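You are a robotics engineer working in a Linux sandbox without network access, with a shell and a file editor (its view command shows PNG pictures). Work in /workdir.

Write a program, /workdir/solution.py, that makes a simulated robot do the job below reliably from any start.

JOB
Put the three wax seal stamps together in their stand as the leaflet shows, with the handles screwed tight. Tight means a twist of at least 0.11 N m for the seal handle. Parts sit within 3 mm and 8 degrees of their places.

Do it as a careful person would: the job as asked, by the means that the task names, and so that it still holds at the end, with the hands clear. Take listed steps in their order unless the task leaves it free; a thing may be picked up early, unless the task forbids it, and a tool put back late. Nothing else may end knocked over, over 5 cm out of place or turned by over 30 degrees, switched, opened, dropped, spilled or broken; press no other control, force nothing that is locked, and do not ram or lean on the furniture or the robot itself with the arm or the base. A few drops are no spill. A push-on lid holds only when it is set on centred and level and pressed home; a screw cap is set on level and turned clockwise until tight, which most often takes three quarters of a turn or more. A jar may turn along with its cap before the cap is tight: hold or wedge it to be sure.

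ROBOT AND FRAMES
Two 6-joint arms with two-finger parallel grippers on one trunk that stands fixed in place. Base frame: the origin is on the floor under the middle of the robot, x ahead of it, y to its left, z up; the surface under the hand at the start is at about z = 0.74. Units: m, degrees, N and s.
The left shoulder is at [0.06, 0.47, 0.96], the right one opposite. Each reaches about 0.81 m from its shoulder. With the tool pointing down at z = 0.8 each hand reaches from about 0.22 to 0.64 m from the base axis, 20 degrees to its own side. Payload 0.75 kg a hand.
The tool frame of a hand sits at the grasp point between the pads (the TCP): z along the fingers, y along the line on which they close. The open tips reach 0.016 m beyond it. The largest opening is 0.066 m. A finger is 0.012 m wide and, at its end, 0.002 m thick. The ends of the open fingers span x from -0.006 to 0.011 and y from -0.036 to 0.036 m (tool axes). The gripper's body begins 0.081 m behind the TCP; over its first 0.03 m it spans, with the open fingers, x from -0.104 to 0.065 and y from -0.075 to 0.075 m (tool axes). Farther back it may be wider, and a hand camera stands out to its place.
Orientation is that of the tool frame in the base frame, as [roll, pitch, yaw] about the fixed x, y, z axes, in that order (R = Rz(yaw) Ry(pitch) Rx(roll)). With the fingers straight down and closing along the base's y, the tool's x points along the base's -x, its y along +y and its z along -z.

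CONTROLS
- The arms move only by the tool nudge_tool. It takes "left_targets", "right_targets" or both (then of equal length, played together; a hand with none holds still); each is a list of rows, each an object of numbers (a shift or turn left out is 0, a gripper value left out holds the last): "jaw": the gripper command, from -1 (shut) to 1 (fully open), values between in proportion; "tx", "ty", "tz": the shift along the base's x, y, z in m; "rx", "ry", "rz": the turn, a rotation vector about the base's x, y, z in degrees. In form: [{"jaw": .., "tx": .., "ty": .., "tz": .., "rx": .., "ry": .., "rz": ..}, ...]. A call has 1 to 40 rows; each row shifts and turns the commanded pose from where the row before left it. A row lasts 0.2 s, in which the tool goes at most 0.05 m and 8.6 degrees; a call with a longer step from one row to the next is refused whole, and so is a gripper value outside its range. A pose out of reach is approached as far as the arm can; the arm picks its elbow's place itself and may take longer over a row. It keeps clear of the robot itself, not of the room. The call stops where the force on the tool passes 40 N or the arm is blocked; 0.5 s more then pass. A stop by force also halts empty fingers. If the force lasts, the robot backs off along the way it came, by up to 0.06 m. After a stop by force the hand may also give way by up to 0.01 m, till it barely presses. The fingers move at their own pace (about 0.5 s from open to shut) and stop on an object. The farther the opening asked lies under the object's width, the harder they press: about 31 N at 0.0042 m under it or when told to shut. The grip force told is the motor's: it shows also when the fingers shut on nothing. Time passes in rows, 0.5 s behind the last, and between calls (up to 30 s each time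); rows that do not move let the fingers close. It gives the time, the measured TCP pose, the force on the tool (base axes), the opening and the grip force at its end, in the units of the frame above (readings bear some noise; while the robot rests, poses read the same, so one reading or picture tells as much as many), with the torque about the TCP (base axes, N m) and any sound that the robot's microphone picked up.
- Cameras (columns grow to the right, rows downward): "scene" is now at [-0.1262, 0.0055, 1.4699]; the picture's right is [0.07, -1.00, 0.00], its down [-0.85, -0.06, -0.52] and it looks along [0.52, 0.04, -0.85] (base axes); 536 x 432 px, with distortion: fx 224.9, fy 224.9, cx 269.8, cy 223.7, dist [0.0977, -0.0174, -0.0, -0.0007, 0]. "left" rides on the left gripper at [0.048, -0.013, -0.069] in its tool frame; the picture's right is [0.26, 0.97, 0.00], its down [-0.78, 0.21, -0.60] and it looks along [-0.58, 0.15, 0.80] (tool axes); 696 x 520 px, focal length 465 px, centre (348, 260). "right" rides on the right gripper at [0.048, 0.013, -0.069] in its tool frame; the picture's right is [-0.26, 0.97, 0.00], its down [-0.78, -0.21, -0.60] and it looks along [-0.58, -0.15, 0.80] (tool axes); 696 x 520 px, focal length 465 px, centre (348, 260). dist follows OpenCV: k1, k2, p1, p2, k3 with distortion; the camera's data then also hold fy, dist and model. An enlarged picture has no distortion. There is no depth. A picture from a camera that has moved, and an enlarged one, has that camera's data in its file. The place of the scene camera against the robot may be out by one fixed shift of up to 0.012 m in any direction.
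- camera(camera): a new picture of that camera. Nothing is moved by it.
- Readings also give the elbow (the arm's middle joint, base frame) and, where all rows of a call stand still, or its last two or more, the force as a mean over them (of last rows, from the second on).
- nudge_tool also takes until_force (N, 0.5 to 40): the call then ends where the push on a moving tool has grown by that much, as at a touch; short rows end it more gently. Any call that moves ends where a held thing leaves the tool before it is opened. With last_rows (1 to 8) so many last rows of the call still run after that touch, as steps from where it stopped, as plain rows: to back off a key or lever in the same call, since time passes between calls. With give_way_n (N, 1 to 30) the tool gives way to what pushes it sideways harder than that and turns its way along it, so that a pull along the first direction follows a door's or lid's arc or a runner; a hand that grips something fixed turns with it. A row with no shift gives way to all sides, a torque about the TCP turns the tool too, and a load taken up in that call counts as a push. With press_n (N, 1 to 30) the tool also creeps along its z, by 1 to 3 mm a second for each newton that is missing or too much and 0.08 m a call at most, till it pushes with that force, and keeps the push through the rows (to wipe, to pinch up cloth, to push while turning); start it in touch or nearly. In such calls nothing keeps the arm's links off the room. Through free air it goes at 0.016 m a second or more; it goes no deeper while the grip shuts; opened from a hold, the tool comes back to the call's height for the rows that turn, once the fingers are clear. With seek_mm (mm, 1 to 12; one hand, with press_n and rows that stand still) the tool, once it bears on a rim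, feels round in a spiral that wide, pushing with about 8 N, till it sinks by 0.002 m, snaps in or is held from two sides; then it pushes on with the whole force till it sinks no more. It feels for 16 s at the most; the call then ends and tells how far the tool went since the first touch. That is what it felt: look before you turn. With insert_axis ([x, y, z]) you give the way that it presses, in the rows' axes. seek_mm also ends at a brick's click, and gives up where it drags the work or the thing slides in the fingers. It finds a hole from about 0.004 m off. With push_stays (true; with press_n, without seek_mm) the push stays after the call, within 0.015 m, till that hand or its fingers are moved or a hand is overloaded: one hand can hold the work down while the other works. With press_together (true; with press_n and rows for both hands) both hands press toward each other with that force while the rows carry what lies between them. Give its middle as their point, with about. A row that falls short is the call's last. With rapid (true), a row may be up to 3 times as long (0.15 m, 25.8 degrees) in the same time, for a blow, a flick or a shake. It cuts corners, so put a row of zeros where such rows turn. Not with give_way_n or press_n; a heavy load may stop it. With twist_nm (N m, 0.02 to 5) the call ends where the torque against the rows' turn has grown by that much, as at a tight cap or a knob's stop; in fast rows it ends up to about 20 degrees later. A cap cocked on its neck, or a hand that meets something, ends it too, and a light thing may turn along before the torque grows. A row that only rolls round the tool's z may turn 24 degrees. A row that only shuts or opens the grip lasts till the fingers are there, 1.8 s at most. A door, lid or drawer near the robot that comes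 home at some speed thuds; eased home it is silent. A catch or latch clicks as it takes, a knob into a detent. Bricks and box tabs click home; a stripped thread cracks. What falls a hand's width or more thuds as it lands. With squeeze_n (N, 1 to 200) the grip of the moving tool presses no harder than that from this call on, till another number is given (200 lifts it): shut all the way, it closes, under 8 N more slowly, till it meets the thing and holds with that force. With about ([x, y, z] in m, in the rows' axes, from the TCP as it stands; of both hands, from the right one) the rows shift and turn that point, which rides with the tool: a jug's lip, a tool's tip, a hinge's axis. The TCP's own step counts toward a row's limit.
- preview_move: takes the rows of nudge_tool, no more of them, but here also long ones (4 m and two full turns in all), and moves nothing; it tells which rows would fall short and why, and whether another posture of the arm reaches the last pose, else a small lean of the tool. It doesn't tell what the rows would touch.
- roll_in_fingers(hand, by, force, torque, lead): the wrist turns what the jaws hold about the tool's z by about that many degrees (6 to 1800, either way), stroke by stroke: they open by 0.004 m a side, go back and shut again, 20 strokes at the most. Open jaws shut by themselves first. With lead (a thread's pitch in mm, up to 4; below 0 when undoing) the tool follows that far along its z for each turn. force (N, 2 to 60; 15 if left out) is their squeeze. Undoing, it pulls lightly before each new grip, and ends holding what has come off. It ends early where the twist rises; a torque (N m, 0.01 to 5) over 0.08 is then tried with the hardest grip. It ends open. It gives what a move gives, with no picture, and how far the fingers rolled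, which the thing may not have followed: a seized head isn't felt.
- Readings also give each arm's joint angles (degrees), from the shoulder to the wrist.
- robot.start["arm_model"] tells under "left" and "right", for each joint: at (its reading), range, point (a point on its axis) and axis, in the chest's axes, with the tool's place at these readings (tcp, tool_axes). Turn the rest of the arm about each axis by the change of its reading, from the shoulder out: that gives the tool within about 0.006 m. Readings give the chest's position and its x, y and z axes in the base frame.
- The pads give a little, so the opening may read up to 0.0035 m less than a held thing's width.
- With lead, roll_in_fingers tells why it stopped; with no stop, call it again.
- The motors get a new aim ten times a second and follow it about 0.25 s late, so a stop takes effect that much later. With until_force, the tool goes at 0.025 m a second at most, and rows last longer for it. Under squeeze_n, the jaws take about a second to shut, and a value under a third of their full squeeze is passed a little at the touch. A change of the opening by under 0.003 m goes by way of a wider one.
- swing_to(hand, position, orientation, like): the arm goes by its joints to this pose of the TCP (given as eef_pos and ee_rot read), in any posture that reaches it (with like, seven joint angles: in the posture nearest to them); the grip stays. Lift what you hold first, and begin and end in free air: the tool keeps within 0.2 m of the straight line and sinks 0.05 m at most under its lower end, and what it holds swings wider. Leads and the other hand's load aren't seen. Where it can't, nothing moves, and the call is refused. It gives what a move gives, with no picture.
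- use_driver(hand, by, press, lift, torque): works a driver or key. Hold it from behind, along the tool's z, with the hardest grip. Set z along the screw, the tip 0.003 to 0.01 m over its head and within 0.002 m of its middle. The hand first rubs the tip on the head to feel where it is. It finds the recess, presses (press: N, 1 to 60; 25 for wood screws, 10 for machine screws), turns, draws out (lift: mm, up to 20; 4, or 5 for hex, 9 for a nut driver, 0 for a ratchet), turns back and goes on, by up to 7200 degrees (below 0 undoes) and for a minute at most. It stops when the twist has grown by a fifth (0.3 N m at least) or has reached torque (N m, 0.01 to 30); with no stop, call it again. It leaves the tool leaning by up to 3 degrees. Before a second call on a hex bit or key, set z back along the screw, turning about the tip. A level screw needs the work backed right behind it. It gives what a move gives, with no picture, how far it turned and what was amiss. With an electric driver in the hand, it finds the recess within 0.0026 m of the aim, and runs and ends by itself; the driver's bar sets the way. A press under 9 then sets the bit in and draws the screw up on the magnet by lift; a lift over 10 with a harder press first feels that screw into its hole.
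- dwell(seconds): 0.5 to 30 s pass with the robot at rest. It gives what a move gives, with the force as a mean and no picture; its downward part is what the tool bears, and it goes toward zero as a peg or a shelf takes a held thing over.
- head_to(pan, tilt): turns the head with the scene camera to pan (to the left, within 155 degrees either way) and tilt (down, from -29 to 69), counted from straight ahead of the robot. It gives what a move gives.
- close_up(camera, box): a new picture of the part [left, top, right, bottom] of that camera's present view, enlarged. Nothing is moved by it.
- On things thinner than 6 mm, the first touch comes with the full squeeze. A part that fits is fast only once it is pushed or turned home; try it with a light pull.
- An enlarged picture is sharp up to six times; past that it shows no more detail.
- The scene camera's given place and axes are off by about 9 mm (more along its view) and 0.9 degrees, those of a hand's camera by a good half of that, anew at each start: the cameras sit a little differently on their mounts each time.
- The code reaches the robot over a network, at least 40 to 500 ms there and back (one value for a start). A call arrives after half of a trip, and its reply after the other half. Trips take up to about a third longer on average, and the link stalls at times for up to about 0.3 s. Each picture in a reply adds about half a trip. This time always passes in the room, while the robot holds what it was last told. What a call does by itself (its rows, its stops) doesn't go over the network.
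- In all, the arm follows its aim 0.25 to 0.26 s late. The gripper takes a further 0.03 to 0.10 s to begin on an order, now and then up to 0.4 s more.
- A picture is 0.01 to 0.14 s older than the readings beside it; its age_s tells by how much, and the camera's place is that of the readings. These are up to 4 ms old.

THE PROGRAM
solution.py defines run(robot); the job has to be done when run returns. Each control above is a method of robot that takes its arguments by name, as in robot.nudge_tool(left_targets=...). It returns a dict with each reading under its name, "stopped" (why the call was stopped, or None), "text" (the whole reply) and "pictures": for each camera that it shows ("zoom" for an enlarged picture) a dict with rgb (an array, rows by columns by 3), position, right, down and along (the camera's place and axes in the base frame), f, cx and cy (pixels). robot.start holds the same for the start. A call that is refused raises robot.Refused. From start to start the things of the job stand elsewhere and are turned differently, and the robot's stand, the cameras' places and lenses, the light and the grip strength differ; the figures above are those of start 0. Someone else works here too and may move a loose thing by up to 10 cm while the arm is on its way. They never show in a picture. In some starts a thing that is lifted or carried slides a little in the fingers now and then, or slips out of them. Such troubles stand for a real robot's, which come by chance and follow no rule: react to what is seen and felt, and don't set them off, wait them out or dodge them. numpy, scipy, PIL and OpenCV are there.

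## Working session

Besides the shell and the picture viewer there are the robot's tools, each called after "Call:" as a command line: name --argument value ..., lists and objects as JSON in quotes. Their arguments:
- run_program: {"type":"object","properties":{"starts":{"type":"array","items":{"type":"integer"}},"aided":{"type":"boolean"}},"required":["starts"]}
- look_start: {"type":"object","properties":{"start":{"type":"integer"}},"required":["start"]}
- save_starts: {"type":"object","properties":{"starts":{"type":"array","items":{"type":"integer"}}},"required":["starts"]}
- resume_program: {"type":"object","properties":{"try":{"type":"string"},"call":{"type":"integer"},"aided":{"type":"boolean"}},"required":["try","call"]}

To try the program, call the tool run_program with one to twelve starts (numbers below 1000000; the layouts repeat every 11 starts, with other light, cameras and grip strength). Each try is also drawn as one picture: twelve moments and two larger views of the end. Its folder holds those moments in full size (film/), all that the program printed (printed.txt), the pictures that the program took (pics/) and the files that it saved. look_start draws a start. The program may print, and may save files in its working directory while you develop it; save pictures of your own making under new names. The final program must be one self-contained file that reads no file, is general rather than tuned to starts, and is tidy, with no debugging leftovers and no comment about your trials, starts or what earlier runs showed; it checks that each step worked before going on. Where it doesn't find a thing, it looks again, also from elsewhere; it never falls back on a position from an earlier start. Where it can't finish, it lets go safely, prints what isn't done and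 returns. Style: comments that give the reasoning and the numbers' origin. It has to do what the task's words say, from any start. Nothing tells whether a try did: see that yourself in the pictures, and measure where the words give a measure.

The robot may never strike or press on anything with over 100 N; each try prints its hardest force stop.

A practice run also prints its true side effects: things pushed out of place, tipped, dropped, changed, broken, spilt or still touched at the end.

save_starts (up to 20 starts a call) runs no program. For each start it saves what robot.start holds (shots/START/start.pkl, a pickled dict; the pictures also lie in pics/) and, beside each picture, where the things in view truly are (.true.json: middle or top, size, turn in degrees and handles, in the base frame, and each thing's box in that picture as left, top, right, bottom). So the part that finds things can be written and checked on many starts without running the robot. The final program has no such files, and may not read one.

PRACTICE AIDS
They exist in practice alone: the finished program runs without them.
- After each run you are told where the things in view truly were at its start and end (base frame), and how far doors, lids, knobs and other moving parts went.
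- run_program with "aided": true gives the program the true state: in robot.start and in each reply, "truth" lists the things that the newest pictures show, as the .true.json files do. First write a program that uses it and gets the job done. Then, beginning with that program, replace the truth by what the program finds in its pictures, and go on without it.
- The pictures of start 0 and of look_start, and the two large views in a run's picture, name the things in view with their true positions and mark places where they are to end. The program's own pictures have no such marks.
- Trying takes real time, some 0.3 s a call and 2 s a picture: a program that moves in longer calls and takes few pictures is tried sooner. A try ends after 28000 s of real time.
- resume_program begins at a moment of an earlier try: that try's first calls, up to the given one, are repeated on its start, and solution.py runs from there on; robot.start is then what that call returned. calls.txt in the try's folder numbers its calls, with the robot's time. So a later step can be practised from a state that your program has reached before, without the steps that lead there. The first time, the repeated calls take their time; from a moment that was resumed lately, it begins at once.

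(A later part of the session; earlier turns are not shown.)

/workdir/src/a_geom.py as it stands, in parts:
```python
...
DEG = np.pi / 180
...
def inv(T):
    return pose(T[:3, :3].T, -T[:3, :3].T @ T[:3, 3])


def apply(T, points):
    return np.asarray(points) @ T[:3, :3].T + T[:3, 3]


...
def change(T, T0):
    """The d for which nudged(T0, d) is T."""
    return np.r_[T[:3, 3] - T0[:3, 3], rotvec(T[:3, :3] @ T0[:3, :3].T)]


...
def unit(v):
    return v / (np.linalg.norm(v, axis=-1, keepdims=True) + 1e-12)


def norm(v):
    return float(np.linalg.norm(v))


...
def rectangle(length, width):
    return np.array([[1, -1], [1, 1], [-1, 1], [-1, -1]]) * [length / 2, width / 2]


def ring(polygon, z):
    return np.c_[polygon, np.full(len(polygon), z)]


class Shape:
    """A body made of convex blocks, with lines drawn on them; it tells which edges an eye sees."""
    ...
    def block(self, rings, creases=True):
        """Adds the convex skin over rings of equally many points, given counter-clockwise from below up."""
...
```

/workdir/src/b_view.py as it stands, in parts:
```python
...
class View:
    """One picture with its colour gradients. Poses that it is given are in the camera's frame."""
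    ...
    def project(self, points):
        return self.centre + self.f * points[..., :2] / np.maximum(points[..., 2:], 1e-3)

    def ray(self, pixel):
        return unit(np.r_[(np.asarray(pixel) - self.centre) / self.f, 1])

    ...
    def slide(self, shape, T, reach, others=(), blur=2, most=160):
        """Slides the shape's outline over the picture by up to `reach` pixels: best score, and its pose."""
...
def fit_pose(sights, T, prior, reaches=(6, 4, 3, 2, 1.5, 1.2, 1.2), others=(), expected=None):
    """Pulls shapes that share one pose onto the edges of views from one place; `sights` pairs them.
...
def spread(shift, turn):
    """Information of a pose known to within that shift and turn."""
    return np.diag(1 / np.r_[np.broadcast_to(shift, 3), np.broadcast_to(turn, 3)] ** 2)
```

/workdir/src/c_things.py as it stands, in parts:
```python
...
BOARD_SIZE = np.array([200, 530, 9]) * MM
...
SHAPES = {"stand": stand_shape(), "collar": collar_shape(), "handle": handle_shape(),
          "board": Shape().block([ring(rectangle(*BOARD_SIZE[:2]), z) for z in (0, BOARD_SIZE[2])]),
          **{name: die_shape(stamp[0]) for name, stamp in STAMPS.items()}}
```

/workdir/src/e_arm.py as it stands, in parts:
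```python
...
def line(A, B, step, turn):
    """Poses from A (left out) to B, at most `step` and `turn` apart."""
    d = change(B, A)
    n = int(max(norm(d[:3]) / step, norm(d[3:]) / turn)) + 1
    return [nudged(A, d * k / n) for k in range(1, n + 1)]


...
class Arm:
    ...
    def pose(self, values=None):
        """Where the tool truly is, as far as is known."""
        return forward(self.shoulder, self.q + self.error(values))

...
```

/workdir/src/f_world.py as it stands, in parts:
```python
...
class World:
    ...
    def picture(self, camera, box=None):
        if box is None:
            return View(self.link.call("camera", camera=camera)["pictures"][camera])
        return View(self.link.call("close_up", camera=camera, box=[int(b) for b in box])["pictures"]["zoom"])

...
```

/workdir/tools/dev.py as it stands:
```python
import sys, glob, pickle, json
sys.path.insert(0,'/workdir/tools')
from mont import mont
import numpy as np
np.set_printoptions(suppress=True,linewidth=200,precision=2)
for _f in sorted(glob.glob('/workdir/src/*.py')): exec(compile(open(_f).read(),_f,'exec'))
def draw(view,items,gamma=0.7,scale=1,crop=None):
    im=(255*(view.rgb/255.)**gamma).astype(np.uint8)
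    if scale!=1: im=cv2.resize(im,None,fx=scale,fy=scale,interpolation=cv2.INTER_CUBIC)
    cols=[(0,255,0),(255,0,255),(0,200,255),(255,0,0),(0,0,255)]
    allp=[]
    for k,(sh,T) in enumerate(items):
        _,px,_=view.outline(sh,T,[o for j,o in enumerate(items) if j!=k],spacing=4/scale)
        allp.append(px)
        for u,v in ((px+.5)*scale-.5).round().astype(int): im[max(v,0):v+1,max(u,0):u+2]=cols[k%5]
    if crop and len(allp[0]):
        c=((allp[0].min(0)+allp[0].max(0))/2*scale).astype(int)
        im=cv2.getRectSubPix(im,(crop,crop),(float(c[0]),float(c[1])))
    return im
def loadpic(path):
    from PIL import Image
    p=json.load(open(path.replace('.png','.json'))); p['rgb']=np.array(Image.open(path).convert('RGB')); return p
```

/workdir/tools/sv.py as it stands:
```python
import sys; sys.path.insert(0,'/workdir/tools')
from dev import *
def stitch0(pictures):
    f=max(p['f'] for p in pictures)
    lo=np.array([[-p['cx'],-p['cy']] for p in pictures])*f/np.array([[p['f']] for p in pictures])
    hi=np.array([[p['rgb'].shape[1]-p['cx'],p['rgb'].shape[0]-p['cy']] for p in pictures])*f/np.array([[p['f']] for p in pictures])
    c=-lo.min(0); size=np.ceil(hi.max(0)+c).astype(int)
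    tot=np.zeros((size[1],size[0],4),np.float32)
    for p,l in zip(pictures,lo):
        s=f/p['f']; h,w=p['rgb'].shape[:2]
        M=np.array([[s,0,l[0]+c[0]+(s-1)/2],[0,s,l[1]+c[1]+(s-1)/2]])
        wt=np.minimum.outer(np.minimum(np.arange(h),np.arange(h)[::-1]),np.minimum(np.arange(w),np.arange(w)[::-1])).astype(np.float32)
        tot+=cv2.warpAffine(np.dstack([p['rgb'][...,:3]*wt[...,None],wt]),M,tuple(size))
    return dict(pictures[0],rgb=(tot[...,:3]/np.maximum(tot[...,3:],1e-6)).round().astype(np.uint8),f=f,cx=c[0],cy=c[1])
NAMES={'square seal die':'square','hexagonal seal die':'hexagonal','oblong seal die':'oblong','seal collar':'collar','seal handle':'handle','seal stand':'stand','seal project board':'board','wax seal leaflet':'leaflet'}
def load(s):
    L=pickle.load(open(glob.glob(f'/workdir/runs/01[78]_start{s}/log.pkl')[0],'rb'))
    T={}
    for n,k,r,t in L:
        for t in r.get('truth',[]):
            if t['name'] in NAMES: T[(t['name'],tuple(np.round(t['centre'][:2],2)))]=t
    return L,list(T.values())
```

View /workdir/pics/m.png

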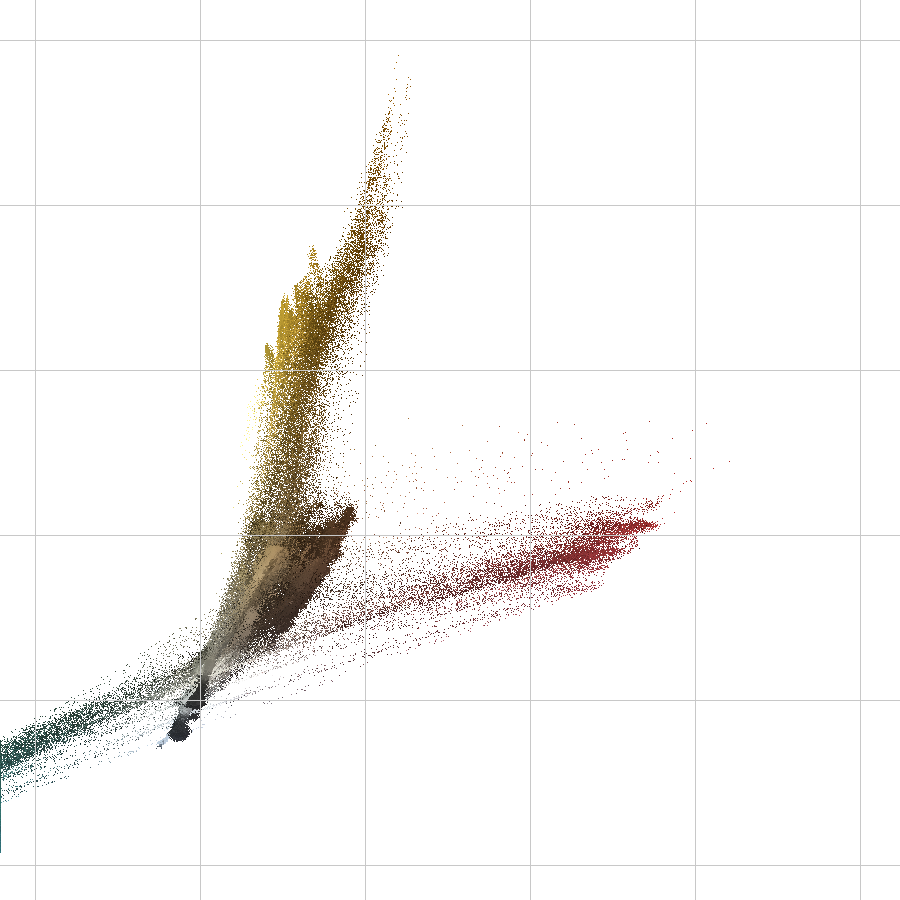

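View /workdir/pics/a.png

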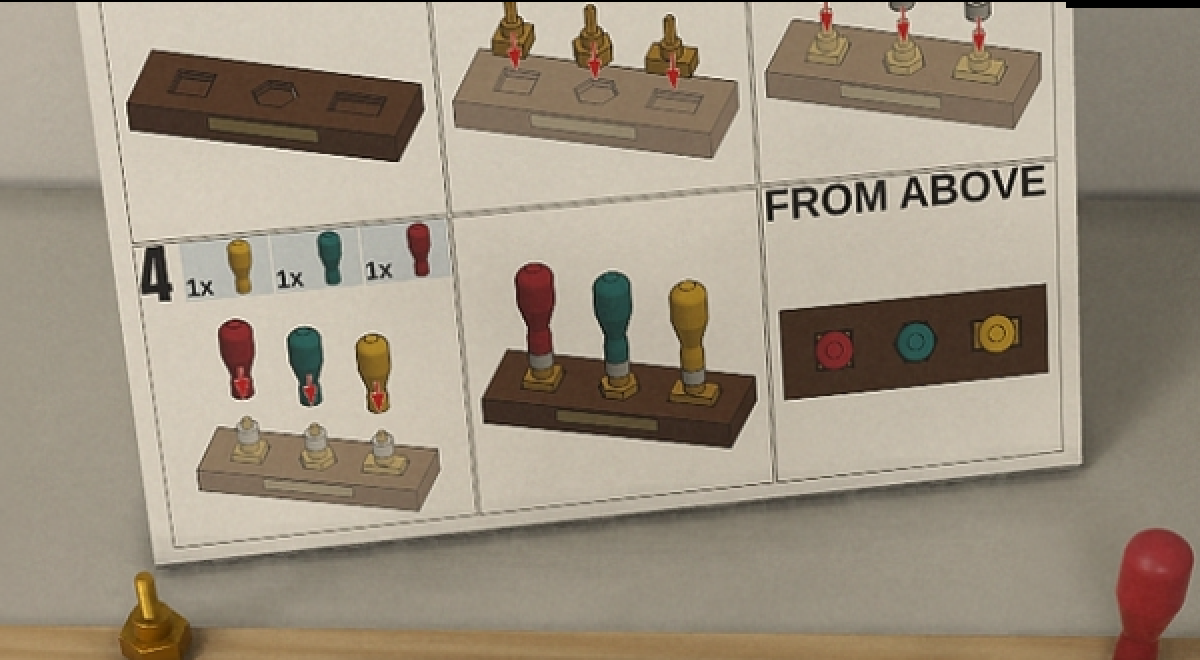

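```bash
cd /workdir; cat > tools/g6.py <<'E'
import sys; sys.path.insert(0,'/workdir/tools')
from sv import *
ims=[]
def leaf(slope,L=.3):
    sh=Shape().block([ring(rectangle(.002,.42),z) for z in(0,L)]); sh2=sh
    return sh
for s in range(22,33):
    L,T=load(s); v=View(stitch0([r['pictures']['zoom'] for n,k,r,t in L if n=='close_up']))
    st=[t for t in T if t['name']=='seal stand'][0]
    W=pose(p=np.r_[st['centre'][:2],.749]); C=inv(v.told)
    sc,S=v.slide(SHAPES['stand'],C@W,60,blur=3)
    both=Shape().block([ring(rectangle(*BOARD_SIZE[:2])+[-.025,0],z) for z in(-.009,0)])
    f=fit_pose([(v,SHAPES['stand']),(v,both)],S,spread(.02,1*DEG),(8,6,4,3,2,1.5,1.2))
    print(s,round(sc,2),round(f.support,2),change(f.T,C@W)*np.r_[[1e3]*3,[1/DEG]*3])
    X,Y=np.meshgrid(np.arange(.09,-.14,-.0005),np.arange(.28,-.28,-.0005),indexing='ij')
    px=v.project(apply(f.T,np.dstack([X,Y,0*X]))).astype(np.float32)
    ims.append(cv2.remap(v.rgb,px,None,cv2.INTER_CUBIC).astype(float))
    if s==23:
        cam=W@inv(f.T)
        for name,p in (('BL',(520+157/2,566/2)),('BR',(520+1081/2,464/2))):
            r=cam[:3,:3]@v.ray(p); print(name,cam[:3,3]+r*(.74-cam[2,3])/r[2])
        BL=cam[:3,:3]@v.ray((520+157/2,566/2)); BL=cam[:3,3]+BL*(.74-cam[2,3])/BL[2]
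        BR=cam[:3,:3]@v.ray((520+1081/2,464/2)); BR=cam[:3,3]+BR*(.74-cam[2,3])/BR[2]
        e=unit(BL-BR)
        for B,p in((BL,(520+77/2,0)),(BR,(520+1073/2,5))):
            r=cam[:3,:3]@v.ray(p); P=cam[:3,3]+r*((B-cam[:3,3])@e)/(r@e); d=P-B; print(d,np.degrees(np.arctan2(norm(d[:2]),d[2])))
m=np.median(ims,0).astype(np.uint8)
for k in range(0,1120,100): cv2.line(m,(k+60,0),(k+60,8),(0,0,255))
cv2.imwrite('pics/m.png',cv2.resize(m[...,::-1],None,fx=1.5,fy=1.5))
E
python3 tools/g6.py
```

```text
22 0.86 0.66 [  4.26  -1.43 -19.96  -0.25   0.51  -0.24]
23 0.82 0.65 [ -3.91  21.24 -16.18  -1.1   -0.25   0.54]
BL [0.66 0.21 0.74]
BR [ 0.73 -0.21  0.74]
[0.12 0.02 0.21] 29.028916998086252
[0.1  0.02 0.18] 29.202871189387345
24 0.91 0.68 [ 8.85  5.67 -3.86 -0.68 -0.26  0.45]
25 0.9 0.63 [-2.58 -5.82  7.54  0.24 -0.1  -0.28]
26 0.86 0.67 [-6.    7.54 -7.26 -0.32  0.13  0.58]
27 0.83 0.63 [ 4.13 -3.62  2.88 -0.4  -0.27 -0.79]
28 0.88 0.65 [  1.87 -16.24   6.7    0.2   -0.16  -0.33]
29 0.87 0.67 [ 9.37  0.63  3.15 -0.57  0.62 -0.72]
30 0.81 0.65 [ -3.61  11.31 -18.13  -0.69  -0.09  -0.15]
31 0.89 0.62 [-4.63 -2.84 -5.67 -0.31  0.04 -0.04]
32 0.89 0.63 [  3.69 -14.2   -3.99   0.62  -0.11   0.44]
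```

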